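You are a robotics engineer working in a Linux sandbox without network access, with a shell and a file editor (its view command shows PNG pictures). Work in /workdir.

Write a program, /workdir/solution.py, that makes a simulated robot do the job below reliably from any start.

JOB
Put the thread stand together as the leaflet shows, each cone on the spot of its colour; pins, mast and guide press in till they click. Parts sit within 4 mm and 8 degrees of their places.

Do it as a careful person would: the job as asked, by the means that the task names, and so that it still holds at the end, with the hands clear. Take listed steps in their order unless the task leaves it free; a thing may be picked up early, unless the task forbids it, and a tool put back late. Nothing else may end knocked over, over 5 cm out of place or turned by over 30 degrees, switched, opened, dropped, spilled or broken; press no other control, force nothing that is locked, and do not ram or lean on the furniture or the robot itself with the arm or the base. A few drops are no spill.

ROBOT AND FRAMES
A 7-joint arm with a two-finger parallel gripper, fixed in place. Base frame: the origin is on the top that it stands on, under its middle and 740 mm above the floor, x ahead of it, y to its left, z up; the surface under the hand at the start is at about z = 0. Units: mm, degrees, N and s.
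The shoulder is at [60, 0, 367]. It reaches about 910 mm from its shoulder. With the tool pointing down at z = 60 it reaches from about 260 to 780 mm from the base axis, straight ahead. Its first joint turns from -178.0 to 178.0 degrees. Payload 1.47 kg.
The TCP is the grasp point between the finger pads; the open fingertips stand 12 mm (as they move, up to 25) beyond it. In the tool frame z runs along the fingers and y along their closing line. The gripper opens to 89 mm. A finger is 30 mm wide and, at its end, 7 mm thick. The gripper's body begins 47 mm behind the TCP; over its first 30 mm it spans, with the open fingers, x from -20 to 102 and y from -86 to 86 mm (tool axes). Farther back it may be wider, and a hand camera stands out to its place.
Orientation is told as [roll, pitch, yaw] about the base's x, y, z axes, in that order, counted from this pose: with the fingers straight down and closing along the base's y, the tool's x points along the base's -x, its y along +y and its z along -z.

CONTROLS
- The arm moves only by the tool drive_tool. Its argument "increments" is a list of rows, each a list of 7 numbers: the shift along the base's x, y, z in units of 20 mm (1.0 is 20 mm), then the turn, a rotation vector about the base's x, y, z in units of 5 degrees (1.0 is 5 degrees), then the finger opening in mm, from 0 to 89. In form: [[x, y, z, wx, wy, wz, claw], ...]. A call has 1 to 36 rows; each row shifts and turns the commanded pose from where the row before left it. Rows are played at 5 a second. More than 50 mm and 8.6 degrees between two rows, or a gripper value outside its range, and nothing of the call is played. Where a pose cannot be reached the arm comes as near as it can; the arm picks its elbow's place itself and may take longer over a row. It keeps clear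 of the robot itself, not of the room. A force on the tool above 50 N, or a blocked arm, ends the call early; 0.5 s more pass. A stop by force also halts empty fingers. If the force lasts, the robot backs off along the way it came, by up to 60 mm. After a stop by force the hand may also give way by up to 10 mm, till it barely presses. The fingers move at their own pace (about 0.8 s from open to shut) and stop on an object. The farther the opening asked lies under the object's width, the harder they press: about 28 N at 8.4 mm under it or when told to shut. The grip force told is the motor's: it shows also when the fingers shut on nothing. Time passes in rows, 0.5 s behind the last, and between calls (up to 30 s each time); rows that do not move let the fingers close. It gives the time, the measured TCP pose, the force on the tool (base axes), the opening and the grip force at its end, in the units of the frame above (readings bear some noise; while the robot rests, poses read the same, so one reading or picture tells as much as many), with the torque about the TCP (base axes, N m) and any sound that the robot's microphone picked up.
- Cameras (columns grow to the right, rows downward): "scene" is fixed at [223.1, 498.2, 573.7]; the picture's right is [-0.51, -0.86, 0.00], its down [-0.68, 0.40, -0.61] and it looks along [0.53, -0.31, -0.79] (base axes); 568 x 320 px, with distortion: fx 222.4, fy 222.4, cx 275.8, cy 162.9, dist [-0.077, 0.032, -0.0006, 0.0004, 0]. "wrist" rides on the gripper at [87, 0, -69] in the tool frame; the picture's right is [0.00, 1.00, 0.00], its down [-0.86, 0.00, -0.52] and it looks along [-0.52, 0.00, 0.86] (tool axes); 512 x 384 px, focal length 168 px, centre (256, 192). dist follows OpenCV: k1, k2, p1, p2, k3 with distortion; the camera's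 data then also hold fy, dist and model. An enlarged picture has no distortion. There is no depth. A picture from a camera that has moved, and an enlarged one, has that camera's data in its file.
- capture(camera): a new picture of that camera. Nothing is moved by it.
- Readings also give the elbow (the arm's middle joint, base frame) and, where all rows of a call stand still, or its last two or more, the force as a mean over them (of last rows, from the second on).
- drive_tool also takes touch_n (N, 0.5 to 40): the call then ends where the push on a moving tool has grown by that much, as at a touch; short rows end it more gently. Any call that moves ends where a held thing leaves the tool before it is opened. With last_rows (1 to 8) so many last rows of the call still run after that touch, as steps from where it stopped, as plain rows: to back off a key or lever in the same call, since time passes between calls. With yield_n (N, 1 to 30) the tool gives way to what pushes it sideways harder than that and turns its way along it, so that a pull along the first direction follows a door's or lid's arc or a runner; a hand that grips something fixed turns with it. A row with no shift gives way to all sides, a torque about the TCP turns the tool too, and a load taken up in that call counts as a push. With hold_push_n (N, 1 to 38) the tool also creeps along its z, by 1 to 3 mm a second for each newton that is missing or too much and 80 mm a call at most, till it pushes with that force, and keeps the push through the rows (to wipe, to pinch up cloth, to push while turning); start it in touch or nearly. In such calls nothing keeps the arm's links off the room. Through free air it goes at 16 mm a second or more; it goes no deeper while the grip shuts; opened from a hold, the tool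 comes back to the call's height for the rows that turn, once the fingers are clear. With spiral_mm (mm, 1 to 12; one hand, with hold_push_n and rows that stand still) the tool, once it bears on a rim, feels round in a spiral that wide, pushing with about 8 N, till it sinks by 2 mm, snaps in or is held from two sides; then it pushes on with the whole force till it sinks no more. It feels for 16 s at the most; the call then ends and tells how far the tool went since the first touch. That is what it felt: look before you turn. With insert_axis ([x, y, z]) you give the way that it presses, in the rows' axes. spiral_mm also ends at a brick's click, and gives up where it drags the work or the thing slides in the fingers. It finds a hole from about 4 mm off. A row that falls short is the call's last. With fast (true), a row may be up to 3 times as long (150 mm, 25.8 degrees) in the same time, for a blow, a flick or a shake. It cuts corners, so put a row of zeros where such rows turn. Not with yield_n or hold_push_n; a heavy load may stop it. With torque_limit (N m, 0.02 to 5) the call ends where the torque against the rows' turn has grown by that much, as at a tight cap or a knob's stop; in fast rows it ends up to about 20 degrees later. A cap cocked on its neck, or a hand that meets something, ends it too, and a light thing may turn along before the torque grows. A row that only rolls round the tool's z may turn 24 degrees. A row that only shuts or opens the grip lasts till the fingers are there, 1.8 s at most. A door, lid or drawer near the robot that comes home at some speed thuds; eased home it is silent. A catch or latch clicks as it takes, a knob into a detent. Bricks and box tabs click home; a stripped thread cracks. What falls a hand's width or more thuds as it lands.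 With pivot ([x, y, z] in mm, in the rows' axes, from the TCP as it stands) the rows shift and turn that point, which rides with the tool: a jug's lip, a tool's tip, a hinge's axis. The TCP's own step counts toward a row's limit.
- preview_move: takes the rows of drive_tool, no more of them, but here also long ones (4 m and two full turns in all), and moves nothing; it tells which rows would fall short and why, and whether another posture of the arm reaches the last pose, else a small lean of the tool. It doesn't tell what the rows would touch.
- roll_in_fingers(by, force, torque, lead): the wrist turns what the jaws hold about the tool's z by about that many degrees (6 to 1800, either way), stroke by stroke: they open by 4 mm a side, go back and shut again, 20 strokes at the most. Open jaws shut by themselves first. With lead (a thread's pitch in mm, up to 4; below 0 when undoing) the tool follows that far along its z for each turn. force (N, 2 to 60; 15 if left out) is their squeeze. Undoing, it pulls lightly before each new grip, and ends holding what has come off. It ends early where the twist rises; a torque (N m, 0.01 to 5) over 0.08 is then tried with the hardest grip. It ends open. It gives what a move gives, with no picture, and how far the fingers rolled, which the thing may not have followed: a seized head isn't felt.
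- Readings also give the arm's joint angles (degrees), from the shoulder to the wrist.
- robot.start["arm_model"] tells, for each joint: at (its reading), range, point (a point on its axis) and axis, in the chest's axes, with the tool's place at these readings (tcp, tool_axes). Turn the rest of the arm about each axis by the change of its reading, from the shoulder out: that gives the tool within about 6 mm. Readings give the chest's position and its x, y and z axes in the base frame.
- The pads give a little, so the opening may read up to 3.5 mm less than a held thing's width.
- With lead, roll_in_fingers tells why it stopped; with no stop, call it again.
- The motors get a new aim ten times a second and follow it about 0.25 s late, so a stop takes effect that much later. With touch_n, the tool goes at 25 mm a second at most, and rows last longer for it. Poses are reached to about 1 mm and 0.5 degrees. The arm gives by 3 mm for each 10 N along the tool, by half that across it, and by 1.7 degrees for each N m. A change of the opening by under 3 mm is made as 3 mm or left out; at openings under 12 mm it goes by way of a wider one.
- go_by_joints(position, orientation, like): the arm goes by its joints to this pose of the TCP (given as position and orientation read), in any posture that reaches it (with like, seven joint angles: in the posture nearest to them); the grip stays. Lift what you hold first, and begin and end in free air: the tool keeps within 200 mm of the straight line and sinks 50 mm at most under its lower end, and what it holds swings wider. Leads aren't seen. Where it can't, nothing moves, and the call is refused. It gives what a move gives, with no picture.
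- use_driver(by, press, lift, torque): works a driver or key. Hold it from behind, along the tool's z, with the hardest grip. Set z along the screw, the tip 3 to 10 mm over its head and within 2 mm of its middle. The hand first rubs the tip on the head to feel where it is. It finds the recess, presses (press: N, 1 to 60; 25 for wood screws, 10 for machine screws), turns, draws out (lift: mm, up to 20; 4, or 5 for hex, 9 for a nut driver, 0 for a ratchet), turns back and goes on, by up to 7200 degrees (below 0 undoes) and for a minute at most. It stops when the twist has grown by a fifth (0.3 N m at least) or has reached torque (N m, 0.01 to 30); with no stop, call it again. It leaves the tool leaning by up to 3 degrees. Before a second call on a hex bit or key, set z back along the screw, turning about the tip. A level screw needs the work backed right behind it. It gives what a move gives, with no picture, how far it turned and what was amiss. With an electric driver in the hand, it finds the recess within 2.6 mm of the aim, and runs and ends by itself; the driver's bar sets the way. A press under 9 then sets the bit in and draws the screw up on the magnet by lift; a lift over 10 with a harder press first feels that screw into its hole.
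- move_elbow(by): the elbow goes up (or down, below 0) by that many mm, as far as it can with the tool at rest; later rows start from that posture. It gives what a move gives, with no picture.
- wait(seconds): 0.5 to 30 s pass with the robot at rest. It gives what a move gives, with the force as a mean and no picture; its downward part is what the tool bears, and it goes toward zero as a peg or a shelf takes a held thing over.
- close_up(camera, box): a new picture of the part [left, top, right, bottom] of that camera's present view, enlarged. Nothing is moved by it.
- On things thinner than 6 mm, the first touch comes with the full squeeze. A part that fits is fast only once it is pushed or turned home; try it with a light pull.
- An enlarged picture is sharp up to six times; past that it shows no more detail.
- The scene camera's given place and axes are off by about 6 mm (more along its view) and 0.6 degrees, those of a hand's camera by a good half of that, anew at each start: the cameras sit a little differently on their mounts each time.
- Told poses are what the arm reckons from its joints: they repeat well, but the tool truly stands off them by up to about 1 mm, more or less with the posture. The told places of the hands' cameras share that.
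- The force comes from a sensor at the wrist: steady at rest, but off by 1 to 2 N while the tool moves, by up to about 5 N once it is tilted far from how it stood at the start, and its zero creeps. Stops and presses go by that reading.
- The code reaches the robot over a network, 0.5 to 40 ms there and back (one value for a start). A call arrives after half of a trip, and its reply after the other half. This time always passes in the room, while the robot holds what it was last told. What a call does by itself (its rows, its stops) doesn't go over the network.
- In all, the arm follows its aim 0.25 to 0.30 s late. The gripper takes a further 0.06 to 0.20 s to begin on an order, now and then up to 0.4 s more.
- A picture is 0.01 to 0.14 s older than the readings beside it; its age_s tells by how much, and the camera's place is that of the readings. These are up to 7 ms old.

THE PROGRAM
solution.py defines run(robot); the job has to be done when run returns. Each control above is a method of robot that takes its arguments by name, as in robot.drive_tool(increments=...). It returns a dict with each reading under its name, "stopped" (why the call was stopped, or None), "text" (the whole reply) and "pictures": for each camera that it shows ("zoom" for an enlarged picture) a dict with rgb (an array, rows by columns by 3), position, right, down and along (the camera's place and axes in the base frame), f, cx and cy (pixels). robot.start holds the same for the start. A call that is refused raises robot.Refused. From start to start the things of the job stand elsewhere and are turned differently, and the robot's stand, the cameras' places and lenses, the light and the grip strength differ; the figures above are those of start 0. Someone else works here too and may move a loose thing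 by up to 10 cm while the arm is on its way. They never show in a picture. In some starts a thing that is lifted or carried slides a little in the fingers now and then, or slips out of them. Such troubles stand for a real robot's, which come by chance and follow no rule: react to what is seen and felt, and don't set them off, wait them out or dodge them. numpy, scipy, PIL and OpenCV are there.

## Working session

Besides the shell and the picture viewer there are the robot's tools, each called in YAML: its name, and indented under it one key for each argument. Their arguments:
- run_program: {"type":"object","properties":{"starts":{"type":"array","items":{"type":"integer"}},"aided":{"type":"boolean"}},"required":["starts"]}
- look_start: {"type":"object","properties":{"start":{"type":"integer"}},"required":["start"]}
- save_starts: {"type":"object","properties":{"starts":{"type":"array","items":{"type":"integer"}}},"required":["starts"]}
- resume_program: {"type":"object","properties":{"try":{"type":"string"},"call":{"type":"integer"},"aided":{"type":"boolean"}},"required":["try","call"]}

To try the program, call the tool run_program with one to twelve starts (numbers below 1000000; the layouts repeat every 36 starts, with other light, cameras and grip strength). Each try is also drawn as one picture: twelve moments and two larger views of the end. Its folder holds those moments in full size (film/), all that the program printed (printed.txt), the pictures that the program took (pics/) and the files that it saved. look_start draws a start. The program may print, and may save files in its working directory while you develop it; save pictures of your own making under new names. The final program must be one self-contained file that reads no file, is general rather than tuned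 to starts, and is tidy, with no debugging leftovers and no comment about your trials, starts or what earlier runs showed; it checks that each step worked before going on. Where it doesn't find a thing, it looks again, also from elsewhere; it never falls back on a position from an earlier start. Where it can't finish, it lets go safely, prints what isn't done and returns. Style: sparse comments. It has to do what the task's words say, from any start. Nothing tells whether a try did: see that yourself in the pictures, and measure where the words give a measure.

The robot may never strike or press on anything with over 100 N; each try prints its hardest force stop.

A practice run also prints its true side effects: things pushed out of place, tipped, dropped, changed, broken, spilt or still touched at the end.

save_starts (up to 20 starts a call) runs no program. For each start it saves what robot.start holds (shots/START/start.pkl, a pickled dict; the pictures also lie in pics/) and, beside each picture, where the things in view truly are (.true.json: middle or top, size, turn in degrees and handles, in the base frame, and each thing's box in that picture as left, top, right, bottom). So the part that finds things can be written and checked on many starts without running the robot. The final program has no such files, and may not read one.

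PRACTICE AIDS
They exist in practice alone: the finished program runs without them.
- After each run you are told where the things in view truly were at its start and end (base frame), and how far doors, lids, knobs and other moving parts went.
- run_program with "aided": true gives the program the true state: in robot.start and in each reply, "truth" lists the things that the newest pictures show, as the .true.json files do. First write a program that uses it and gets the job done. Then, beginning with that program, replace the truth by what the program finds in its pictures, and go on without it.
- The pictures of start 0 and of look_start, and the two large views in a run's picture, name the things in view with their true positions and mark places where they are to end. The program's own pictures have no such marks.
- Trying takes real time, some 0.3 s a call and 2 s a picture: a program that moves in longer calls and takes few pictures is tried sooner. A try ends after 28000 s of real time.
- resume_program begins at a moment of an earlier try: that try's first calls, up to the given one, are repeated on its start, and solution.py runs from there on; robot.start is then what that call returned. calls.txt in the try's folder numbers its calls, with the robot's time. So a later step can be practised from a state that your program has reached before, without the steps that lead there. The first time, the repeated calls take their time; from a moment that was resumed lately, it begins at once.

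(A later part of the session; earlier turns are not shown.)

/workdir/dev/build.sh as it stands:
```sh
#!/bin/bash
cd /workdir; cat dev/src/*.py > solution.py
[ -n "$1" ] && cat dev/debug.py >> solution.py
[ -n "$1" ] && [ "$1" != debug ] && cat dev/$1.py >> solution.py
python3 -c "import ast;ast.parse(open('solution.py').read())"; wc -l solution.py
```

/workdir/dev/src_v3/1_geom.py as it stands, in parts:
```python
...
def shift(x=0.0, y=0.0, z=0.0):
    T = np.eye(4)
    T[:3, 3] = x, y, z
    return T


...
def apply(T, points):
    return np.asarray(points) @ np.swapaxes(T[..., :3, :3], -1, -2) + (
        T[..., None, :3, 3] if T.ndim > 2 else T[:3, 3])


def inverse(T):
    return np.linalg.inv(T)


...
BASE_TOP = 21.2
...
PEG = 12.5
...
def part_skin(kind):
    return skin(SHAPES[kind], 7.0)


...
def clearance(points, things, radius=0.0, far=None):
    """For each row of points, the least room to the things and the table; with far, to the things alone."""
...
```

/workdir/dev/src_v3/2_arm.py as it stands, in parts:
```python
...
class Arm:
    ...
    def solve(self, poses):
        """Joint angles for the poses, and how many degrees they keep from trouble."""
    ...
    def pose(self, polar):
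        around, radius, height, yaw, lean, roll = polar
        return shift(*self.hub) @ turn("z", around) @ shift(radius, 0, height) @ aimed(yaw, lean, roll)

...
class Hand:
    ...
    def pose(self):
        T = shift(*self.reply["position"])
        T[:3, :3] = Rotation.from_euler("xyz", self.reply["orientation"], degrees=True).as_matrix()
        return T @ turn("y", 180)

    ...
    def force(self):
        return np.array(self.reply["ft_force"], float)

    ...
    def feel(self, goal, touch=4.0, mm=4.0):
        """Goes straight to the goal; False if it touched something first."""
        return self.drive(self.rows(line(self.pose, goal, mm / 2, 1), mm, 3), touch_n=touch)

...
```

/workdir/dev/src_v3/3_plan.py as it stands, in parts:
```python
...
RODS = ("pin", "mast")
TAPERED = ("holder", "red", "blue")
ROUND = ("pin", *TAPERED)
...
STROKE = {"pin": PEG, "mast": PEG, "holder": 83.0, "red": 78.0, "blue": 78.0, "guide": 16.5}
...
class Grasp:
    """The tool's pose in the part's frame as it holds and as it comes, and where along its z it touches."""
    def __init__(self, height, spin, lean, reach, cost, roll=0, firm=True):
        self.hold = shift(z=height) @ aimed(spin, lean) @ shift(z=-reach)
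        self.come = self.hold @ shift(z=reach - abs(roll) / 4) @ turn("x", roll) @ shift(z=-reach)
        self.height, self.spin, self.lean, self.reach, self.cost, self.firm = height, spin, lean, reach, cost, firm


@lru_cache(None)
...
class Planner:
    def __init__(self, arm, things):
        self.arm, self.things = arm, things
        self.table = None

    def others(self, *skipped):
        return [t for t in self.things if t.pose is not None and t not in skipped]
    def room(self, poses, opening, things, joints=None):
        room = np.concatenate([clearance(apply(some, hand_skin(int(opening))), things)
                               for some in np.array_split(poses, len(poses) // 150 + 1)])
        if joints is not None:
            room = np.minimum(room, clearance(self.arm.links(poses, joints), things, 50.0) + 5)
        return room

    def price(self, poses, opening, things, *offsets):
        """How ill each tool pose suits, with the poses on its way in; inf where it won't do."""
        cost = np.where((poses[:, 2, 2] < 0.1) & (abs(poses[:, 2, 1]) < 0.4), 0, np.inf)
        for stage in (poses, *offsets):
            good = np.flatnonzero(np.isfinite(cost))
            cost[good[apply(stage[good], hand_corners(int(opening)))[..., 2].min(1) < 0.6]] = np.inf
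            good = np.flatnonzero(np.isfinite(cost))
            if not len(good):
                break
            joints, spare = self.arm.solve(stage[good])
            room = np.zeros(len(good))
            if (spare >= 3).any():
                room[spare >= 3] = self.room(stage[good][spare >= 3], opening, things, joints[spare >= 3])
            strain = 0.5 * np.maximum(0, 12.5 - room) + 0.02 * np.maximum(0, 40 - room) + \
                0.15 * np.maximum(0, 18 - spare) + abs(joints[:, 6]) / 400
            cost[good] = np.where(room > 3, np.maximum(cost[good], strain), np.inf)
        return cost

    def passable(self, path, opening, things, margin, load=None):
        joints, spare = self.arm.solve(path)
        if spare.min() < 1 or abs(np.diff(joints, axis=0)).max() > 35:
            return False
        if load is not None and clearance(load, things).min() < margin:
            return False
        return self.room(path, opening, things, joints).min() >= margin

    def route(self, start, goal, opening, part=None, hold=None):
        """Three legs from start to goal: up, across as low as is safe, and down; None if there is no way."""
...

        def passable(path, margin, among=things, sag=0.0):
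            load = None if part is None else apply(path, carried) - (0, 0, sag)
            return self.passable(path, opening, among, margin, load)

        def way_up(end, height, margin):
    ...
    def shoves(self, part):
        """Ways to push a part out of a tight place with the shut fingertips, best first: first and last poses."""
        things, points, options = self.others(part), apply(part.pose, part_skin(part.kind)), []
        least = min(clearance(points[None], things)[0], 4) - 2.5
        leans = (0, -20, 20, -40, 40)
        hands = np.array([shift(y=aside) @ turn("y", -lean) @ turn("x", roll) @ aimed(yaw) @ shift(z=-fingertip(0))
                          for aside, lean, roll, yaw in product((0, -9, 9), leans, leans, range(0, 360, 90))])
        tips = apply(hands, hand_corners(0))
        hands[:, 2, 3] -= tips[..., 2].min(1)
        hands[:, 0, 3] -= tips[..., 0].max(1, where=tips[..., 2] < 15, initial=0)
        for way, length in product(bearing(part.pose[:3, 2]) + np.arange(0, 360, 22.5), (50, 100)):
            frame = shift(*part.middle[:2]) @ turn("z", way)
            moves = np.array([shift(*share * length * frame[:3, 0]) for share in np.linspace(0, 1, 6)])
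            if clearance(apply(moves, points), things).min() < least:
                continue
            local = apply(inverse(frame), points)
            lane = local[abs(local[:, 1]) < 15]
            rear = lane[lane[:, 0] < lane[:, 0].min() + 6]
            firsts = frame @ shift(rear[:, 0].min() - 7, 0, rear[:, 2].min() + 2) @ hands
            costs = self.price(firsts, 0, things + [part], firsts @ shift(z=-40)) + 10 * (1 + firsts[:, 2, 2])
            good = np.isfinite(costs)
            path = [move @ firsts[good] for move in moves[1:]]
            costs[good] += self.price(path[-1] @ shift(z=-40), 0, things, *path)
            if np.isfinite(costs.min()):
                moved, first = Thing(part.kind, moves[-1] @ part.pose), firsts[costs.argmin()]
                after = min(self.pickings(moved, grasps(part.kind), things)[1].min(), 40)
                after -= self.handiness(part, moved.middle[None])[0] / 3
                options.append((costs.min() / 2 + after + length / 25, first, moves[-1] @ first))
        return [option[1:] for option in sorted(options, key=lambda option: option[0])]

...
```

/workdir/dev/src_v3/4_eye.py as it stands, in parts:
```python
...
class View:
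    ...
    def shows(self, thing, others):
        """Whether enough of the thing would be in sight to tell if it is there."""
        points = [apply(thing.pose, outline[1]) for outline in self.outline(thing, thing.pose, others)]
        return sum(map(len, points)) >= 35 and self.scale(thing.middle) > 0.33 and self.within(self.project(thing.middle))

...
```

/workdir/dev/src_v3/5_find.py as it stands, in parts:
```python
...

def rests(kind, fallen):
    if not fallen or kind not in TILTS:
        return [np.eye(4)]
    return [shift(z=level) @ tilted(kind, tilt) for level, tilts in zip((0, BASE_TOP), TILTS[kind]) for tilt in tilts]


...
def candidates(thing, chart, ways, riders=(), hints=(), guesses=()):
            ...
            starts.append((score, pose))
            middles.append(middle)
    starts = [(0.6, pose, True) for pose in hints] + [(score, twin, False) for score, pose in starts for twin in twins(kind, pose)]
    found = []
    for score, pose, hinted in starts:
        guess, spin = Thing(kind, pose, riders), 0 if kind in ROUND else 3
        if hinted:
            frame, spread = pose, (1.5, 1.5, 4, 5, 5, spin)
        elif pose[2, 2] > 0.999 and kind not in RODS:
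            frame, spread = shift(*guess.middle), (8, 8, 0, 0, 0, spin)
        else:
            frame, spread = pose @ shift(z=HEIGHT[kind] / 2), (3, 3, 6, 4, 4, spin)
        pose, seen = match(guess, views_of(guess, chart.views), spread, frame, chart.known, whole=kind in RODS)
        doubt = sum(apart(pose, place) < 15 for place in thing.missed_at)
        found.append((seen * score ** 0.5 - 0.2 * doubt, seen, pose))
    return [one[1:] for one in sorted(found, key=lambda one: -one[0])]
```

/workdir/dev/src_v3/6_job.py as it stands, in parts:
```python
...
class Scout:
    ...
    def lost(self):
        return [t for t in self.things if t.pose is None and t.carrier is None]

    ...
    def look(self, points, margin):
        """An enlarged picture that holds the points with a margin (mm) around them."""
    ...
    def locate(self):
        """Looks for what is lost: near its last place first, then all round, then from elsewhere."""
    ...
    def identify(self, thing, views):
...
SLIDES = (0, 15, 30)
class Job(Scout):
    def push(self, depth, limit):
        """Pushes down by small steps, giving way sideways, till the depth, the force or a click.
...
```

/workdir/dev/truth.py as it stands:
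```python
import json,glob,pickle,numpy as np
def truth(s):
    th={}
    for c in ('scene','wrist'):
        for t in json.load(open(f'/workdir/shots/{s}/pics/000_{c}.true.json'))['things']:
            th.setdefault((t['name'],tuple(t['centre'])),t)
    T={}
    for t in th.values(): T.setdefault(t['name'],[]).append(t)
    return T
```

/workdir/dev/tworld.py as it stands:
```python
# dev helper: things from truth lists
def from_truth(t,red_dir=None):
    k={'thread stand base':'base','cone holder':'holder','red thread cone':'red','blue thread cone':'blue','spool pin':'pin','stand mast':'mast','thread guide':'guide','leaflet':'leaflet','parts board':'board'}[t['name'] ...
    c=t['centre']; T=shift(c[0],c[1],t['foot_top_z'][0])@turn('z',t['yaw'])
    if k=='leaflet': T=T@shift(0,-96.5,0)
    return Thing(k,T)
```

```bash
cd /workdir && cat dev/src/6_job*
```

```text
# ---------------------------------------------------------------- getting about and looking

# Rounds of a search: radius, height, yaw against the bearing, and the bearings.
SURVEYS = ((340, 380, 90, np.arange(-112.0, 113, 28)), (470, 340, 90, np.arange(-98.0, 99, 28)))
SURVEY_BOXES = ((110, 0, 322, 159), (110, 90, 322, 249), (300, 0, 512, 159), (300, 90, 512, 249))
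WATCHED = ("base", "holder", "red", "blue", "guide")


class Scout:
    """Knows where the things are, and moves the hand among them."""

    def __init__(self, robot):
        self.robot = robot
        self.arm, self.hand = Arm(robot.start), Hand(robot)
        self.mount = np.eye(4)
        self.things = [Thing("stand", np.eye(4))] + [
            Thing(kind) for kind in ("base", "leaflet", "wall", "red", "blue", "board", "pin", "pin", "mast",
                                     "holder", "holder", "guide")]
        self.base, self.board, leaflet, wall = (self.all(kind)[0] for kind in ("base", "board", "leaflet", "wall"))
        wall.carrier, wall.seat = leaflet, np.eye(4)
        for part, x in zip(self.all("pin") + self.all("mast"), (-60, 0, 60)):
            part.carrier, part.seat = self.board, shift(x, 0, 9)
        self.planner = Planner(self.arm, self.things)
        self.first_views, self.views, self.doubted = {}, [], set()
        self.calibrations = 0

    def all(self, kind):
        return [t for t in self.things if t.kind == kind]

    def riders(self, carrier):
        return [t for t in self.things if t.carrier is carrier]

    def place(self, thing, pose):
        thing.pose = pose
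        for rider in self.riders(thing):
            rider.pose = None if pose is None else pose @ rider.seat

    def forget(self, thing):
        if thing.pose is None:
            return
        if thing.carrier is not None:
            thing.hints = [(thing.carrier, thing.seat)]
        if thing.carrier is self.board:
            self.forget(self.board)
        thing.was, thing.carrier = thing.pose if thing.pose is not None else self.board.was, None
        self.place(thing, None)

    def lost(self):
        return [t for t in self.things if t.pose is None and t.carrier is None]

    def take_posture(self):
        hand, arm = self.hand, self.arm
        hand.follow(line(hand.pose, shift(z=max(0, 400 - hand.pose[2, 3])) @ hand.pose))
        here = arm.polar(hand.pose)
        inward = here.copy()
        inward[1] = np.clip(here[1], 330, 380)
        hand.follow(arm.sweep(here, inward))
        goal = arm.pose([here[0], 340, 410, 90, 0, 0])
        if not hand.change_posture(goal, arm.solve(goal[None])[0][0]):
            raise Setback("the arm cannot take up its working posture")

    def tidy_posture(self):
        """Brings the elbow back up when it has wandered, if there is room for that."""
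        hand = self.hand
        joints, spare = self.arm.solve(hand.pose[None])
        now = np.array(hand.reply["joint angles"])
        elbow = self.arm.chain(np.array([now, joints[0]]))[0][:, 3]
        astray = np.linalg.norm(elbow[0] - elbow[1]) > 50 or abs(now[2]) > 45
        if astray and spare[0] > 3 and self.planner.room(hand.pose[None], hand.opening, self.planner.others())[0] > 45:
            hand.change_posture(hand.pose, joints[0])

    def travel(self, goal, wary=True):
        """Goes to the goal by a free way; when wary, it looks round before it comes down."""
        hand = self.hand
        opening = hand.opening if hand.held is None else hand.width
        legs = self.planner.route(hand.pose, goal, opening, hand.held, hand.hold)
        if legs is None or not hand.possible(np.concatenate(legs)):
            raise NoWay("there is no free way")
        up, across, down = legs
        hand.follow(up)
        hand.follow(across)
        if hand.held is None:
            self.tidy_posture()
        if wary:
            hand.rest()
            if self.audit([self.picture(0, 0, *self.frame_size())]):
                raise Setback("something has been moved")
        hand.follow(down)

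    def frame_size(self):
        return np.array(self.robot.start["pictures"]["wrist"]["rgb"].shape[1::-1])

    def picture(self, *box):
        reply = self.robot.close_up(camera="wrist", box=[int(v) for v in box])
        return View(reply["pictures"]["zoom"], self.hand.pose, self.hand.width, self.mount)

    def look(self, points, margin):
        """An enlarged picture that holds the points with a margin (mm) around them."""
        self.hand.rest()
        camera, size = self.robot.start["pictures"]["wrist"], self.frame_size()
        p = apply(inverse(self.hand.pose @ CAMERA @ self.mount), np.atleast_2d(points))
        depth = np.maximum(p[:, 2:], 20)
        at = (camera["cx"], camera["cy"]) + camera["f"] * p[:, :2] / depth
        low = np.clip((at - camera["f"] * margin / depth).min(0), 0, size)
        high = np.clip((at + camera["f"] * margin / depth).max(0), 0, size)
        span = np.clip(4 * np.ceil(((high - low) * (1, 4 / 3)).max() / 4), 88, size[0]) * np.array([1, 0.75])
        corner = np.clip((low + high - span) // 2, 0, size - span)
        return self.picture(*corner, *(corner + span))

    def look_at(self, thing, margin):
        return self.look(apply(thing.pose, part_skin(thing.kind)), margin)

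    def look_round(self, thing, distance, margin):
        """Pictures of the thing from up to three sides."""
        angles = np.array(list(product(range(0, 360, 15), (0, -15, 15, -30, 30, 45))))
        poses = np.array([shift(*thing.middle) @ aimed(*a) @ shift(z=-distance) for a in angles])
        things = self.planner.others(self.hand.held)
        costs = self.planner.price(poses, self.hand.opening, things) + abs(angles[:, 1]) / 30
        costs += 0.2 * np.maximum(0, 35 - self.planner.room(poses, self.hand.opening, things))
        chosen = []
        while len(chosen) < 3 and np.isfinite(costs.min()):
            best = costs.argmin()
            chosen.append(poses[best])
            costs += 10 * np.maximum(0, 1 - abs(wrap(angles[:, 0] - angles[best, 0])) / 110)
        views = []
        for pose in sorted(chosen, key=lambda pose: -self.arm.polar(pose)[3]):
            with suppress(NoWay):
                self.travel(pose, wary=False)
                views.append(self.look_at(thing, margin))
        return views

    def sight(self, thing, spread, margin=12):
        """Looks at the thing from here and brings its pose up to date."""
        view, others = self.look_at(thing, margin), self.planner.others(thing)
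        pose, seen = match(thing, [view], spread, others=others)
        if seen > (0.35 if thing.upright else 0.25):
            self.place(thing, pose)
        elif view.shows(thing, others):
            thing.missed_at.append(thing.pose)
            raise Lost(thing)

    def audit(self, views):
        """Forgets the loose things that the views should show and don't; True if there are any."""
        gone = []
        for thing in self.planner.others(self.hand.held, *self.doubted):
            if thing.kind in WATCHED and thing.carrier is None:
                others = self.planner.others(thing)
                shown = [view for view in views_of(thing, views) if view.shows(thing, others)]
                if shown and match(thing, shown, (2, 2, 0, 0, 0, 2), others=others)[1] < 0.3:
                    gone.append(thing)
        for thing in gone:
            self.doubted.add(thing)
            self.forget(thing)
        return bool(gone)

    def survey(self, radius, height, yaw, bearings):
        views = []
        here = self.arm.polar(self.hand.pose)[0]
        for around in sorted(bearings, reverse=bool(here > np.mean(bearings))):
            with suppress(NoWay):
                self.travel(self.arm.pose([around, radius, height, yaw, 15, 0]), wary=False)
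                self.hand.rest()
                for box in SURVEY_BOXES:
                    views.append(self.picture(*box))
                    first = self.first_views.setdefault((radius, around, box), views[-1])
                    views[-1].before = None if first is views[-1] else first
        return views

    def locate(self):
        """Looks for what is lost: near its last place first, then all round, then from elsewhere."""
        rounds = list(SURVEYS)
        last = [bearing(t.was[:3, 3] - self.arm.hub) for t in self.lost() if t.was is not None]
        if last:
            *station, bearings = rounds.pop(0)
            near = abs(bearings - np.clip(last[0], -97, 97)) < 43
            rounds[:0] = (*station, bearings[near]), (*station, bearings[~near])
        views = []
        while self.lost():
            if not rounds:
                raise Unfinished(f"the {NAMES[self.lost()[0].kind]} cannot be found")
            views += self.survey(*rounds.pop(0))
            if not self.calibrations and not self.calibrate_roughly(views):
                continue
            self.audit(views)
            for thing in self.lost():
                self.identify(thing, views)
            self.views = views
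        for view in self.first_views.values():
            view.things = view.things or [Thing(t.kind, t.pose) for t in self.planner.others()]

    def identify(self, thing, views):
        known, riders = self.planner.others(), self.riders(thing)
        hints = [carrier.pose @ seat for carrier, seat in thing.hints if carrier.pose is not None]
        chart = Chart(views, known)
        for fallen in (False, True) if thing.was is None else (True,):
            ways = rests(thing.kind, fallen)
            for seen, pose in candidates(thing, chart, ways, riders, hints)[:3]:
                plain = abs(pose[2, 3]) < 0.01
                if seen > 0.25 and not plain:
                    seen, pose = self.examine(thing, pose, ways, hints)
                if seen > (0.4 if not plain else 0.25 if riders and thing.was is None else 0.5):
                    return self.place(thing, pose)
        if thing is self.board:
            self.place(thing, thing.was)

    def examine(self, thing, pose, ways, hints):
        """Makes out from close by how a fallen part lies."""
        seen = 0.0
        for _ in range(2):
            guess = Thing(thing.kind, pose)
            thing.pose = pose
            views = self.look_round(thing, 100 + HEIGHT[thing.kind] / 3, 30)
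            thing.pose = None
            chart = Chart(views, self.planner.others(), guess.middle, (150, 150))
            near = [hint for hint in hints if apart(hint, pose) < 30]
            found = views and candidates(thing, chart, ways, hints=near, guesses=[pose])
            if not found:
                break
            seen, pose = found[0]
            if seen < 0.4 or np.linalg.norm(Thing(thing.kind, pose).middle - guess.middle) < 25:
                break
        grounded = resting(thing.kind, pose)
        return seen, grounded if grounded[2, 3] > pose[2, 3] else pose

    def calibrate_roughly(self, views):
        self.base.pose = Chart(views, self.planner.others()).peaks(SIGNS["base"], np.eye(4), 1)[0][1]
        if calibrate(self.base, views_of(self.base, views, 20), self.mount) < 0.5:
            self.base.pose, self.mount[:] = None, np.eye(4)
            return False
        self.calibrations = 1
        return True

    def calibrate_closely(self):
        close, mount = self.look_round(self.base, 130, 15), self.mount.copy()
        calibrate(self.base, views_of(self.base, self.views, 20) + close, self.mount)
        if match(self.base, close, (1, 1, 0, 0, 0, 1))[1] < 0.5:
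            self.mount[:] = mount
            raise Lost(self.base)
        self.calibrations = 2
        feet = [apply(t.pose, part_skin(t.kind)) for t in self.things if t.kind not in ("wall", "stand")]
        self.planner.table = ConvexHull(np.vstack([*feet, ring(128, 0)])[:, :2]).equations


# ---------------------------------------------------------------- the job

NAMES = {"pin": "spool pin", "mast": "mast", "holder": "cone holder", "red": "red cone", "blue": "blue cone",
         "guide": "thread guide", "base": "base", "board": "parts board", "leaflet": "leaflet"}
SEAT_Z = {"pin": BASE_TOP - PEG, "mast": BASE_TOP - PEG, "holder": BASE_TOP, "red": 25.8, "blue": 25.8, "guide": 195.2}
CLICKING = ("pin", "mast", "guide")
SLIDES = (0, 15, 30)


class Job(Scout):
    def push(self, depth, limit):
        """Pushes down by small steps, giving way sideways, till the depth, the force or a click.

        Then it takes back what the arm has only bent by. Returns how deep it got.
        """
        hand = self.hand
        hand.rest()
        zero, start = hand.force, hand.pose[:3, 3]
        force, sent, given, stride, anchor = np.zeros(3), np.zeros(3), np.zeros(2), 0.8, start[:2]
        for _ in range(int(depth + 1.2 * limit) + 12):
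            here, across = hand.pose[:2, 3], np.hypot(*force[:2])
            side, down = 0.7 * (anchor - here), np.clip((limit - force[2]) / 4, 0.6, 1.4)
            if force[2] > 1.2 and across > max(0.7, 0.12 * force[2]):
                stride = 0.5 * stride if given @ force[:2] < 0 else min(1.3 * stride, 0.9)
                side = given = force[:2] / across * np.clip(0.13 * across, stride, 1.5)
                anchor, down = here, 0.4
            move = np.append(np.clip(side, -1.5, 1.5), -down)
            if not hand.step(move):
                return start[2] - hand.pose[2, 3]
            force, sent = hand.force - zero, sent + move
            if hand.clicked or force[2] >= limit or start[2] - hand.pose[2, 3] > depth:
                break
        moved = hand.pose[:3, 3] - start
        if np.linalg.norm(force) > 2:
            hand.step(moved - sent)
        return -moved[2]

    def sight_base(self):
        self.sight(self.base, (4, 4, 0, 0, 0, 2))

    def sight_loose(self, part, error):
        self.sight(part, (error, error, 0, 0, 0, 0 if part.kind in ROUND and part.upright else error), 2.5 * error + 5)

    def sight_held(self):
        """Measures how the part has slid or swung in the fingers."""
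        hand, part, grasp = self.hand, self.hand.held, self.hand.grasp
        contact = hand.pose @ shift(z=grasp.reach) @ turn("y", -grasp.lean)
        starts = [hand.pose @ inverse(grasp.hold) @ shift(z=-slide) for slide in SLIDES]
        view = self.look(apply(np.array(starts), part_skin(part.kind)).reshape(-1, 3), 10)
        loose = 1 if abs(grasp.lean) <= 40 else 2
        roll = 0.8 if part.kind in TAPERED else 0.25 * loose
        spread = (0.6 * loose, 0.35, 7, roll, 1.3 * loose, 0 if part.kind in ROUND else 0.4)
        fits = [match(Thing(part.kind, start), [view], spread, contact, self.planner.others(part)) for start in starts]
        pose, seen = max(fits, key=lambda fit: fit[1] - 0.003 * apart(fit[0], part.pose))
        if seen > 0.4:
            part.pose, hand.hold = pose, inverse(hand.pose) @ pose

    def holding_pose(self, seat):
        """The tool pose near the present one that brings the held part to the seat."""
        hand = self.hand
        spin = bearing((inverse(seat) @ hand.pose @ hand.hold)[:3, 0])
        if hand.held.kind not in ROUND:
            spin = 180 * round(spin / 180)
        return seat @ turn("z", spin) @ inverse(hand.hold)

    def plan(self, part, seat):
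        """A grasp with which the part can be brought to the seat, or else to a free place on the table."""
        hand, planner = self.hand, self.planner
        for direct in (True, False):
            placings = partial(planner.seatings, part, seat=seat) if direct else \
                partial(planner.layings, part, spots=planner.free_spots(part))
            for grasp, above in planner.transfers(part, placings, direct)[:20]:
                pick = part.pose @ grasp.come
                way = planner.route(hand.pose, pick @ shift(z=-STANDOFF), opening_for(part))
                back = way and planner.route(shift(z=LIFT) @ pick, above, LOOSE[part.kind], part, inverse(grasp.hold))
                if back and hand.possible(np.concatenate([*way, line(way[-1][-1], pick), *back])):
                    return grasp
        return None

    def shove(self, part):
        """Pushes a part that the fingers can't get round to where there is more room."""
        hand = self.hand
        for first, last in self.planner.shoves(part)[:6]:
            with suppress(NoWay):
                self.travel(first @ shift(z=-40))
                hand.grip(0)
                if hand.feel(first, 4, 3):
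                    hand.feel(last, 7, 4)
                    hand.feel(line(hand.pose, first, 3)[1], 10)
                hand.feel(hand.pose @ shift(z=-40), 10, 5)
                return

    def take(self, part, seat):
        hand = self.hand
        hand.grip(opening_for(part))
        for _ in range(4):
            grasp, planned = self.plan(part, seat), part.pose
            if grasp is None:
                if part.carrier is None:
                    self.shove(part)
                raise Lost(part)
            self.travel(part.pose @ grasp.come @ shift(z=-STANDOFF))
            self.sight_loose(part, 6)
            if apart(planned, part.pose) < 7 and np.linalg.norm(step_between(planned, part.pose)[1]) < 6:
                break
        for back in (STANDOFF / 2, 0):
            if not hand.feel(part.pose @ grasp.come @ shift(z=-back), 5, 5):
                hand.feel(hand.pose @ shift(z=-30), 20, 5)
                raise Lost(part)
            if back:
                self.sight_loose(part, 2)
        hand.settle(part.pose @ grasp.come)
        hand.grip(0)
        low, high = WIDTH[part.kind]
        if not low < hand.width < high:
            hand.grip(opening_for(part))
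            hand.feel(hand.pose @ shift(z=-STANDOFF), 8, 5)
            raise Lost(part)
        if part.kind == "mast" and (hand.width > 14) != (grasp.spin % 180 == 0):
            grasp = Grasp(grasp.height, grasp.spin + 90, grasp.lean, grasp.reach, grasp.cost)
        part.hints = [(part.carrier, part.seat)] if part.carrier is not None else []
        part.carrier, part.fast = None, False
        hand.held, hand.hold, hand.grasp = part, inverse(grasp.hold), grasp
        way_out = part.pose[:3, 2] if part.upright else np.array([0, 0, 1])
        hand.feel(shift(*LIFT * way_out) @ hand.pose, 20, 5)

    def carry(self, poses, costs, above):
        """Brings the held part above the best of the places that can be reached; None if there is none."""
        yaw = self.arm.polar(self.hand.pose)[3]
        costs = costs + [abs(self.arm.polar(pose)[3] - yaw) / 400 for pose in poses]
        for i in np.argsort(costs)[:min(12, np.isfinite(costs).sum())]:
            with suppress(NoWay):
                self.travel(shift(z=above) @ poses[i])
                return poses[i]

    def set_down(self, seat=None):
        """Leaves the held part on a free place of the table."""
        hand, part = self.hand, self.hand.held
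        goal = self.carry(*self.planner.stagings(part, inverse(hand.hold), seat))
        if goal is None:
            raise NoWay("there is no place to set it down")
        hand.feel(shift(z=-2) @ goal, 3, 3)
        self.release()
        part.hints = []
        self.forget(part)

    def put(self, offset):
        """Lowers the held part on the seat under it; False if it won't go on."""
        hand, part = self.hand, self.hand.held
        stroke = STROKE[part.kind]
        for gap in (8, 5):
            self.sight_base()
            self.sight_held()
            goal = self.holding_pose(self.base.pose @ offset)
            if not hand.feel(shift(z=stroke + gap) @ goal):
                hand.feel(shift(z=20) @ hand.pose, 20, 5)
                return False
        for across in ((0, 0), (2, 0), (-2, 0), (0, 2), (0, -2), (4, 0), (-4, 0)):
            aim = turn("z", bearing(goal[:3, 1]) + 90)[:3, :2] @ across
            hand.settle(shift(*aim[:2], stroke + 4) @ goal, hand.hold[:3, 3])
            if self.lower(part, offset[2, 3]):
                part.carrier, part.seat, part.fast = self.base, offset, hand.clicked
                return True
            hand.feel(shift(z=stroke + 4) @ goal, 10)
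            self.sight_held()
            goal = self.holding_pose(self.base.pose @ offset)
        hand.feel(shift(z=20) @ hand.pose, 20, 5)
        return False

    def lower(self, part, height):
        """Feels the part into the mouth of its seat and on to the end; False if it sticks on the way."""
        hand, stroke = self.hand, STROKE[part.kind]

        def left():
            return part.pose[2, 3] - height

        hand.clicked, gap = False, left() - stroke
        if self.push(gap + 7, 9) < gap + (1.5 if part.kind in CLICKING else 3.5):
            return False
        for _ in range(5):
            if left() < 15 or hand.feel(shift(z=5 - left()) @ hand.pose, 3, 3):
                break
            self.push(8, 12)
        if not hand.clicked:
            self.push(left() + 5, 25 if part.kind in CLICKING else 5)
        near = 6.5 if part.kind in CLICKING else 3
        if not hand.clicked and left() > near:
            self.sight_held()
        return hand.clicked or left() < near

    def release(self):
        hand, part = self.hand, self.hand.held
        hand.held = None
        hand.grip(max(LOOSE[part.kind], hand.width + 12))
        hand.feel(hand.pose @ shift(z=-STANDOFF), 6, 5)

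    def press(self, part):
        """Presses on the part's top with the shut fingertips till it clicks."""
        hand = self.hand
        top = apply(part.pose, (0, 0, HEIGHT[part.kind]))
        angles = np.array(list(product(range(0, 360, 10), (0, -6, 6, -12))))
        poses = np.array([shift(*top) @ aimed(*a) @ shift(z=-fingertip(0)) for a in angles])
        costs = self.planner.price(poses, 0, self.planner.others(part), shift(z=40) @ poses) + abs(angles[:, 1]) / 2
        costs += [np.linalg.norm(step_between(hand.pose, pose)[1]) / 150 for pose in poses]
        if not np.isfinite(costs.min()):
            raise NoWay("there is no room to press on it")
        goal = inverse(part.pose) @ poses[costs.argmin()]
        self.travel(shift(z=40) @ part.pose @ goal)
        self.sight_base()
        hand.grip(0)
        hand.feel(shift(z=8) @ part.pose @ goal)
        hand.settle(shift(z=8) @ part.pose @ goal, (0, 0, 25))
        hand.clicked = False
        self.push(12, 48)
        part.fast = hand.clicked
        hand.feel(shift(z=40) @ part.pose @ goal, 10)
        hand.grip(LOOSE[part.kind])
        if not part.fast:
            raise Lost(part)

    def sits(self, part, pose, offset, high=3.5):
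        """Whether the part, at that pose, is on the seat."""
        there = inverse(self.base.pose @ offset) @ pose
        askew = part.kind not in ROUND and abs(there[0, 0]) < np.cos(np.radians(7))
        return np.hypot(*there[:2, 3]) < 3.5 and -4 < there[2, 3] < high and there[2, 2] > np.cos(np.radians(6)) and not askew

    def inspect(self, part):
        self.sight_base()
        slack, lean = (0.5, 2.0) if part.kind in RODS else (1.5, 0.7)
        spread = (slack, slack, 0.5 if part.fast else 4, lean, lean, 0 if part.kind in ROUND else 2)
        pose, seen = match(part, [self.look_at(part, 10)], spread, part.pose, self.planner.others(part))
        if seen < 0.3 or not self.sits(part, pose, part.seat):
            raise Lost(part)

    def deliver(self, part, offset):
        seatings = self.planner.seatings(part, inverse(self.hand.hold), self.base.pose @ offset)
        return self.carry(*seatings) is not None and self.put(offset)

    def install(self, part, offset):
        hand, seat = self.hand, self.base.pose @ offset
        found_on_seat = hand.held is None and part.carrier is None and \
            self.sits(part, part.pose, offset, 7 if part.kind in CLICKING else 3.5)
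        if found_on_seat:
            part.carrier, part.seat, part.pose = self.base, offset, seat
            if part.fast or part.kind not in CLICKING:
                return
        if part.carrier is not self.base:
            if hand.held is None:
                self.take(part, seat)
            part.hints.append((self.base, offset))
            if not (hand.grasp.firm and any(self.deliver(part, offset) for _ in range(2))):
                self.set_down(seat)
                raise Setback(f"the {NAMES[part.kind]} does not go on")
            self.release()
            self.place(self.base, self.base.pose)
        if part.kind in CLICKING and not part.fast:
            self.press(part)
        self.inspect(part)

    def accomplish(self, part, x):
        self.doubted.clear()
        for _ in range(12):
            try:
                self.locate()
                if self.calibrations < 2:
                    self.calibrate_closely()
                return self.install(part, shift(x, 0, SEAT_Z[part.kind]))
            except Lost as lost:
                self.forget(lost.args[0])
                reason = f"the {NAMES[lost.args[0].kind]} is not where it should be"
            except Setback as setback:
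                reason = str(setback)
        raise Unfinished(reason)

    def let_go(self):
        with suppress(Setback):
            if self.hand.held is not None:
                self.set_down()
        if self.hand.held is not None:
            with suppress(Setback):
                self.hand.feel(shift(z=-self.hand.pose[2, 3]) @ self.hand.pose, 3, 5)
                self.release()

    def run(self):
        steps = [*zip(self.all("pin"), SPOT_X.values()), (self.all("mast")[0], 0),
                 *zip(self.all("holder"), SPOT_X.values()),
                 *[(self.all(colour)[0], x) for colour, x in SPOT_X.items()], (self.all("guide")[0], 0)]
        try:
            self.take_posture()
            while steps:
                self.accomplish(*steps[0])
                steps.pop(0)
        except (Unfinished, Setback, self.robot.Refused) as trouble:
            self.let_go()
            print(f"Stopped: {trouble}. Not put on: {', '.join(NAMES[part.kind] for part, _ in steps)}.")
        else:
            print("The thread stand is together.")
        self.hand.feel(shift(z=60) @ self.hand.pose, 10, 5)


def run(robot):
    Job(robot).run()
```

```bash
cd /workdir && cat dev/debug.py dev/lay.py dev/sum.sh dev/off.py; ls dev runs
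```

```text
# ======== development aids (not part of the final program)
import pickle as _pk, traceback as _tb
_F = open('log.txt', 'w')
_REC = []
_KIND = {'thread stand base': 'base', 'cone holder': 'holder', 'red thread cone': 'red', 'blue thread cone': 'blue', 'spool pin': 'pin', 'stand mast': 'mast', 'thread guide': 'guide', 'leaflet': 'leaflet', 'parts board': 'board'}
def log(*a): print(*a, file=_F, flush=True)
def _r(v, n=1): return np.round(np.asarray(v, float), n).tolist()
class _Spy:
    def __init__(s, robot): s._r = robot; s.start = robot.start; s.Refused = robot.Refused; s.truth = robot.start.get('truth', []); s.n = 0; s.last = None
    def __getattr__(s, name):
        def call(**k):
            s.n += 1
            r = getattr(s._r, name)(**k)
            if 'truth' in r: s.truth = r['truth']
            if name == 'close_up': s.last = r['pictures']['zoom']
            x = [l for l in r['text'].split('\n') if l.startswith(('heard', 'out of', 'would fall', 'stopped'))]
            if 'position' in r and name != 'wait':
                log('   #%d' % s.n, name[:5], len(k.get('increments', [])) if len(k.get('increments', [])) != 1 else _r(np.array(k['increments'][0][:3]) * 20), r['position'], 'F', r['ft_force'], 'w', r['width'], r['grasp_force'], ' '.join(l[:70] for l in x))
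            elif x: log('   #%d' % s.n, name[:5], ' '.join(l[:170] for l in x))
            return r
        return call
def _true(job, thing):
    c = [t for t in job.robot.truth if _KIND.get(t['name']) == thing.kind]
    return min(c, key=lambda t: np.linalg.norm(np.array(t['centre']) - thing.middle)) if c and thing.pose is not None else None
_pic0 = Job.picture
def _picture(self, *box):
    v = _pic0(self, *box)
    p = dict(self.robot.last); p['rgb'] = cv2.imencode('.png', p['rgb'])[1]
    v.index = len(_REC)
    _REC.append(dict(n=self.robot.n, pic=p, tool=v.tool, opening=v.opening, mount=self.mount.copy(), truth=self.robot.truth, things=[(t.kind, None if t.pose is None else t.pose.copy()) for t in self.things], calls=[]))
    return v
Job.picture = _picture
_match0 = match
def match(thing, views, spread, frame=None, others=(), whole=False):
    pose, seen = _match0(thing, views, spread, frame, others, whole)
    if views and _JOB:
        _REC[views[-1].index]['calls'].append(dict(kind=thing.kind, start=thing.pose.copy(), spread=spread, frame=frame, pose=pose, seen=seen, views=[v.index for v in views], others=[(t.kind, t.pose.copy()) for t in others]))
        got = Thing(thing.kind, pose); t = _true(_JOB[0], got); mv, sp = step_between(thing.pose, pose)
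        log(' fit' if tuple(spread) != (2, 2, 0, 0, 0, 2) else ' aud', 'v%d' % views[-1].index, 'n%d' % len(views), thing.kind, 'seen %.2f' % seen, 'at', _r(got.middle), 'tilt %.0f' % np.degrees(np.arccos(np.clip(pose[2, 2], -1, 1))), 'moved', _r(mv), _r(sp), *(('err', _r(got.middle - t['centre']), 'tilt', t['tilt'], 'dyaw', _r((bearing(pose[:3, 0]) - t['yaw'] + 90) % 180 - 90) if thing.kind not in ROUND else '') if t else ()))
    return pose, seen
_JOB = []
def _trace(name):
    f = getattr(Job, name)
    def g(self, *a, **k):
        log('>', name, *[x.kind if isinstance(x, Thing) else x for x in a if not isinstance(x, (np.ndarray, list))], 'call', self.robot.n)
        try: r = f(self, *a, **k)
        except (Setback, Unfinished) as e:
            log('! ', name, type(e).__name__, *[x.kind if isinstance(x, Thing) else x for x in e.args]); raise
        if name in ('push', 'lower', 'put', 'calibrate_roughly'): log('<', name, r)
        if name == 'plan' and r: log('< plan', r.height, r.spin, r.lean, _r(r.reach), r.firm)
        return r
    setattr(Job, name, g)
for _n in ('install', 'plan', 'take', 'put', 'push', 'lower', 'press', 'release', 'calibrate_roughly', 'calibrate_closely', 'survey', 'identify', 'examine', 'set_down', 'inspect', 'forget', 'shove', 'make_room'):
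    if hasattr(Job, _n): _trace(_n)
def run(robot):
    job = Job(_Spy(robot)); _JOB.append(job)
    try: job.run()
    except Exception: log(_tb.format_exc()); print(_tb.format_exc()[-600:])
    log('mount', _r(job.mount[:3, 3], 2), _r(Rotation.from_matrix(job.mount[:3, :3]).as_rotvec(degrees=True), 2))
    _pk.dump(_REC, open('rec.pkl', 'wb'))


# ======== practice only: each part is first laid gently on its side, to exercise the picking-up of lying parts
_install, _plan, _done, _force = Job.install, Job.plan, set(), []
def _p(self, part, seat):
    if _force == ['lay']: seat = shift(3000, 0, 0)
    if _force == ['shove']: _force.clear(); return None
    return _plan(self, part, seat)
def _i(self, part, offset):
    if part not in _done and part.kind in TEST:
        keep = LAYINGS[part.kind]; pick = int(abs(self.base.pose[0, 3]) / 10) % 2
        LAYINGS[part.kind] = {{'pin': 92, 'mast': 90, 'holder': 111, 'red': 95.5, 'guide': (90, 140)[pick]}[part.kind]: 0}
        _force[:] = ['lay']
        try:
            if self.hand.held is None: self.take(part, None)
            _done.add(part); self.set_down()
        finally: LAYINGS[part.kind] = keep; _force.clear()
        if part.kind == ('pin', 'mast')[pick]: _force[:] = ['shove']
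        raise Setback('laid')
    return _install(self, part, offset)
TEST = ('pin', 'mast', 'holder', 'red', 'guide')
Job.install, Job.plan = _i, _p
def _run(self):
    self.take_posture()
    for kind, x in (('pin', 64), ('mast', 0), ('holder', 64), ('red', 64), ('guide', 0)):
        try: self.accomplish(self.all(kind)[0], x); print(kind, 'ok', end='; ')
        except Unfinished as e:
            print(kind, 'FAILED', e, end='; '); self.let_go()
            if self.all(kind)[0].pose is None: self.things.remove(self.all(kind)[0])
Job.run = _run
#!/bin/bash
# brief of runs: troubles
for d in /workdir/runs/$1*; do echo "== $(basename $d) $(grep -c snap $d/log.txt) snaps: $(grep -v '^$' $d/printed.txt | head -2 | cut -c1-110 | tr '\n' ' ')"
grep -E '^!  (install|calib)|^> (forget|set_down|shove|make_room|press)|lower False|thud|left the tool|its limit' $d/log.txt | grep -v "^   #.*touch" | cut -c1-130 | head -${2:-8}; done
import os,sys,glob,pickle,numpy as np,cv2
for f in sorted(glob.glob('/workdir/dev/src/*.py')): exec(compile(open(f).read(),f,'exec'))
KIND = {'thread stand base': 'base', 'cone holder': 'holder', 'red thread cone': 'red', 'blue thread cone': 'blue', 'spool pin': 'pin', 'stand mast': 'mast', 'thread guide': 'guide', 'leaflet': 'leaflet', 'parts board': 'board'}
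def load(run):
    d=glob.glob('/workdir/runs/%s*'%run)[0]
    return pickle.load(open(d+'/rec.pkl','rb'))
def view_of(r,mount=None):
    p=dict(r['pic']); p['rgb']=cv2.imdecode(p['rgb'],1)
    v=View(p,r['tool'],r['opening'],r['mount'].copy() if mount is None else mount); v.raw=p['rgb']; return v
def draw(v,things,others=(),s=2):
    im=cv2.resize(v.raw[...,::-1].copy(),None,fx=s,fy=s,interpolation=cv2.INTER_CUBIC)
    for t in things:
        for tone,p,n,h in v.outline(t,t.pose,[o for o in others if o is not t]):
            for a in v.project(apply(t.pose,p))*s: cv2.circle(im,(int((a[0]-.5)*16),int((a[1]-.5)*16)),20,(0,255,0),-1,cv2.LINE_AA,4)
    return im
def tiles(ims,n,out,w=None):
    h=max(i.shape[0] for i in ims); W=max(i.shape[1] for i in ims)
    ims=[cv2.copyMakeBorder(i,0,h-i.shape[0],0,W-i.shape[1],0) for i in ims]
    while len(ims)%n: ims.append(np.zeros_like(ims[0]))
    m=np.vstack([np.hstack(ims[i:i+n]) for i in range(0,len(ims),n)])
    if w: m=cv2.resize(m,None,fx=w/m.shape[1],fy=w/m.shape[1],interpolation=cv2.INTER_AREA)
    cv2.imwrite(out,m)
def R(v,n=1): return np.round(np.asarray(v,float),n).tolist()
dev:
a.png
aided.py
b.png
build.sh
debug.py
dims.py
falltest.py
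fsum.sh
hist.py
hough.py
lay.py
lay0.png
lay1.png
layouts.py
layouts.txt
lib0.py
lib1.py
m_scene0.png
m_scene1.png
m_scene2.png
m_wrist0.png
m_wrist1.png
m_wrist2.png
mem.py
mont.py
o1.txt
o2.txt
o3.txt
off.py
par.sh
plantest.py
rect.py
refit.py
show.py
shw.py
src
src_v1
src_v2
src_v3
sum.sh
t1.py
t10.py
t11.py
t12.py
t13.py
t2.py
t3.py
t4.py
t5.py
t6.py
t7.py
t8.py
t9.py
tile.py
tr.sh
truth.py
tworld.py

runs:
002_start1
004_start0
005_start3
006_start33
007_start33
008_start3
009_start3
010_start0
010_start1
010_start2
010_start4
010_start5
010_start6
011_start10
011_start11
011_start12
011_start13
011_start33
011_start7
011_start8
011_start9
012_start13
012_start14
013_start13
013_start14
014_start33
014_start6
014_start8
014_start9
015_start15
015_start16
015_start17
015_start18
015_start19
015_start20
015_start21
015_start22
016_start15
016_start23
016_start24
016_start25
016_start26
016_start27
016_start28
016_start29
016_start30
016_start31
016_start32
016_start34
017_start23
017_start24
017_start25
017_start26
017_start27
017_start29
018_start19
018_start24
018_start26
018_start27
018_start31
018_start32
019_start1
019_start12
019_start2
019_start5
020_start1
```

```bash
cd /workdir && python3 - <<'EOF'
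import re
def sub(f, a, b):
    s=open(f).read(); assert s.count(a)==1, (f,a,s.count(a)); open(f,'w').write(s.replace(a,b))
J='dev/src/6_job.py'; P='dev/src/3_plan.py'; F='dev/src/5_find.py'
# 1 sight
sub(J,"""        elif view.shows(thing, others):
            thing.missed_at""","""        elif view.shows(thing, others) and (thing.kind not in RODS or seen < 0.15):
            thing.missed_at""")
sub(J,"""            for thing in self.lost():
                self.identify(thing, views)
""","""            for thing in self.lost():
                if not rounds:
                    thing.missed_at.clear()
                self.identify(thing, views)
""")
# 2 gauge + give
sub(J,"""            if hand.clicked or force[2] >= limit or start[2] - hand.pose[2, 3] > depth:
                break
        moved = hand.pose[:3, 3] - start
""","""            moved = hand.pose[:3, 3] - start
            if hand.clicked or force[2] >= limit or -moved[2] > depth or np.hypot(*moved[:2]) > leeway:
                break
""")
sub(J,"""        force, sent, given, stride, anchor = np.zeros(3), np.zeros(3), np.zeros(2), 0.8, start[:2]
""","""        force, sent, given, stride, anchor = np.zeros(3), np.zeros(3), np.zeros(2), 0.8, start[:2]
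        leeway = 6 if hand.held is not None and hand.held.kind in RODS else 14
""")
sub(J,"""        starts = [hand.pose @ inverse(grasp.hold) @ shift(z=-slide) for slide in SLIDES]
        view = self.look(apply(np.array(starts), part_skin(part.kind)).reshape(-1, 3), 10)
        loose = 1 if abs(grasp.lean) <= 40 else 2
        roll = 0.8 if part.kind in TAPERED else 0.25 * loose
        spread = (0.6 * loose, 0.35, 7, roll, 1.3 * loose, 0 if part.kind in ROUND else 0.4)
""","""        slides, along, loose = ((0,), 1.5, 2) if grasp.sideways else (SLIDES, 7, 1)
        starts = [hand.pose @ inverse(grasp.hold) @ shift(z=-slide) for slide in slides]
        view = self.look(apply(np.array(starts), part_skin(part.kind)).reshape(-1, 3), 10)
        roll = 0.8 if part.kind in TAPERED else 0.25 * loose
        spread = (0.6 * loose, 0.35, along, roll, 1.3 * loose, 0 if part.kind in ROUND else 0.4)
""")
sub(J,"""    def holding_pose(self, seat):""","""    def feel_held(self, seat):
        \"\"\"Measures how far down a rod that is held from the side reaches, by a touch on the base.\"\"\"
        hand, part, grasp = self.hand, self.hand.held, self.hand.grasp
        goal = self.holding_pose(seat)
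        beside = shift(*-18 * goal[:2, 2] / np.hypot(*goal[:2, 2]), PEG + 35) @ goal
        if hand.feel(beside) and self.push(45, 4) < 45:
            slide = part.pose[2, 3] - BASE_TOP
            hand.grasp = Grasp(grasp.height + slide, grasp.spin, grasp.lean, grasp.reach, grasp.cost)
            hand.hold = shift(*-slide * hand.hold[:3, 2]) @ hand.hold
        hand.feel(shift(z=25) @ hand.pose, 20, 5)
        hand.feel(shift(z=PEG + 25) @ self.holding_pose(seat))

    def holding_pose(self, seat):""")
sub(J,"""        stroke = STROKE[part.kind]
        for gap in (8, 5):
""","""        stroke = STROKE[part.kind]
        if hand.grasp.sideways:
            self.feel_held(self.base.pose @ offset)
        for gap in (8, 5):
""")
sub(P,"""        self.height, self.spin, self.lean, self.reach, self.cost, self.firm = height, spin, lean, reach, cost, firm
""","""        self.height, self.spin, self.lean, self.reach, self.cost, self.firm = height, spin, lean, reach, cost, firm
        self.sideways = abs(lean) > 40
""")
# 3 passable
sub(P,"""    def passable(self, path, opening, things, margin, load=None):
        joints, spare = self.arm.solve(path)
        if spare.min() < 1 or abs(np.diff(joints, axis=0)).max() > 35:
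            return False
        if load is not None and clearance(load, things).min() < margin:
            return False
        return self.room(path, opening, things, joints).min() >= margin

""","")
sub(P,"""        def passable(path, margin, among=things, sag=0.0):
            load = None if part is None else apply(path, carried) - (0, 0, sag)
            return self.passable(path, opening, among, margin, load)
""","""        # The arm may stand where it could not be sent in the planned posture.
        exempt = 40 if arm.solve(start[None])[1][0] < 3 else -1

        def passable(path, margin, among=things, sag=0.0):
            joints, spare = arm.solve(path)
            clear = np.linalg.norm(path[:, :3, 3] - start[:3, 3], axis=1) > exempt
            if (spare[clear] < 1).any() or (abs(np.diff(joints[clear], axis=0)) > 35).any():
                return False
            if part is not None and clearance(apply(path, carried) - (0, 0, sag), among).min() < margin:
                return False
            return self.room(path, opening, among, joints).min() >= margin
""")
# 4 shove
sub(P,"""            lane = local[abs(local[:, 1]) < 15]
            rear = lane[lane[:, 0] < lane[:, 0].min() + 6]
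            firsts = frame @ shift(rear[:, 0].min() - 7, 0, rear[:, 2].min() + 2) @ hands
""","""            rear = local[abs(local[:, 1]) < 15, 0].min()
            firsts = frame @ shift(rear - 7, 0, points[:, 2].min() + 2) @ hands
""")
# 5 variety
sub(P,"""        self.table = None
""","""        self.table = None
        self.variety, self.random = 0.0, np.random.default_rng(0)
""")
sub(P,"""            cost[good] = np.where(room > 3, np.maximum(cost[good], strain), np.inf)
        return cost
""","""            cost[good] = np.where(room > 3, np.maximum(cost[good], strain), np.inf)
        return cost + self.variety * self.random.random(len(cost))
""")
sub(J,"""        for _ in range(12):
            try:
                self.locate()
""","""        for attempt in range(12):
            self.planner.variety = 1.5 * max(0, attempt - 2)
            try:
                self.locate()
""")
# 6 stable rests
sub(F,"""        elif pose[2, 2] > 0.999 and kind not in RODS:
            frame, spread = shift(*guess.middle), (8, 8, 0, 0, 0, spin)
""","""        elif np.isclose(pose[2, 2], np.cos(np.radians(STEADY.get(kind, ()))), atol=1e-3).any():
            frame, spread = shift(*guess.middle), (8, 8, 0, 0, 0, spin if abs(pose[2, 2]) > 0.99 else 5)
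""")
sub(F,"""

def rests(kind, fallen):""","""# The tilts at which a thing rests without leaning on anything.
STEADY = {"holder": (0, 111, 180), "guide": (0, 90, 180), "red": (0, 95.5), "blue": (0, 95.5),
          "base": (0,), "board": (0,), "leaflet": (0,)}


def rests(kind, fallen):""")
EOF
sed -i "s/'guide': (90, 140)\[pick\]/'guide': 90/" dev/lay.py
sed -i "s/'shove', 'make_room')/'shove', 'feel_held')/" dev/debug.py
dev/build.sh debug; sed -n 28,42p dev/src/5_find.py; grep -n "passable" dev/*.py
```

```text
1794 solution.py
    "mast": [("new", 36, axis_points(*range(26, 203, 19))), ("dark", 24, axis_points(16))],
    **{colour: [(colour, 75, axis_points(12, 30, 48, 66, 84)), (colour, 75, ring(16, 12, n=4))] for colour in SPOT_X},
}
# The tilts at which a part may have come to rest: on the table, and on the base or the board.
TILTS = {"pin": ((92, 78, 60, 40, 20, 0), (92, 45, 20, 0)),
         "mast": ((90, 83, 97, 70, 110, 50, 130, 30, 150, 12, 168), (90, 0, 20)),
         "holder": ((0, 111, 180, 25), (0, 111)), "guide": ((0, 90, 180), (0, 90)),
         **{colour: ((0, 95.5, 80, 110, 22), (0, 95.5)) for colour in SPOT_X}}
# The tilts at which a thing rests without leaning on anything.
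STEADY = {"holder": (0, 111, 180), "guide": (0, 90, 180), "red": (0, 95.5), "blue": (0, 95.5),
          "base": (0,), "board": (0,), "leaflet": (0,)}


def rests(kind, fallen):
    if not fallen or kind not in TILTS:
```

```bash
cd /workdir && export OMP_NUM_THREADS=1 OPENBLAS_NUM_THREADS=1; cat dev/par.sh; time dev/par.sh dev/plantest.py plain 2>&1 | tail -8 | cut -c1-200; dev/build.sh lay
```

```text
#!/bin/bash
# par.sh script mode : run over 36 layouts on two cores
export OMP_NUM_THREADS=1 OPENBLAS_NUM_THREADS=1
python3 $1 $2 $(seq 0 2 35) > /workdir/dev/o1.txt 2>&1 & python3 $1 $2 $(seq 1 2 35) > /workdir/dev/o2.txt 2>&1; wait; sort -n /workdir/dev/o1.txt /workdir/dev/o2.txt
28 pi 0/57 | pi -10/57 | ma 0/165 | ho -30/29 | ho -30/29 | re -10/68 | bl 0/68 | gu 0/12 9s
29 pi 0/57 | pi -10/57 | ma 0/165 | ho -30/29 | ho -30/29 | re 0/68 | bl -10/68 | gu 0/12 8s
30 pi -10/57 | pi -10/57 | ma 0/165 | ho -30/29 | ho -30/29 | re 0/68 | bl 0/68 | gu 0/12 10s
31 pi -10/57 | pi -10/57 | ma 0/165 | ho -30/29 | ho -30/29 | re -40/68 | bl -10/68 | gu 0/12 10s
32 pi -10/57 | pi -10/57 | ma 0/165 | ho -30/29 | ho -30/29 | re -10/68 | bl -10/68 | gu 0/12 8s
33 pi 0/57 | pi -10/57 | ma 0/165 | ho -30/29 | ho -30/29 | re 0/68 | bl 10/68 | gu 0/12 8s
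34 pi 0/57 | pi 0/57 | ma 0/165 | ho -30/29 | ho -30/29 | re 0/68 | bl 0/68 | gu 10/12 8s
35 pi 0/57 | pi 0/57 | ma 0/165 | ho -30/29 | ho -30/29 | re 0/68 | bl 0/68 | gu 0/12 7s
1824 solution.py
real	2m35.853s
user	4m52.022s
sys	0m5.666s
```

```bash
cd /workdir && cat dev/o1.txt dev/o2.txt | awk -F'|' '{print NF}' | sort | uniq -c; grep -ciE "none|fail|error" dev/o1.txt dev/o2.txt
```

```text
      1 7
     35 8
dev/o1.txt:0
dev/o2.txt:0
```

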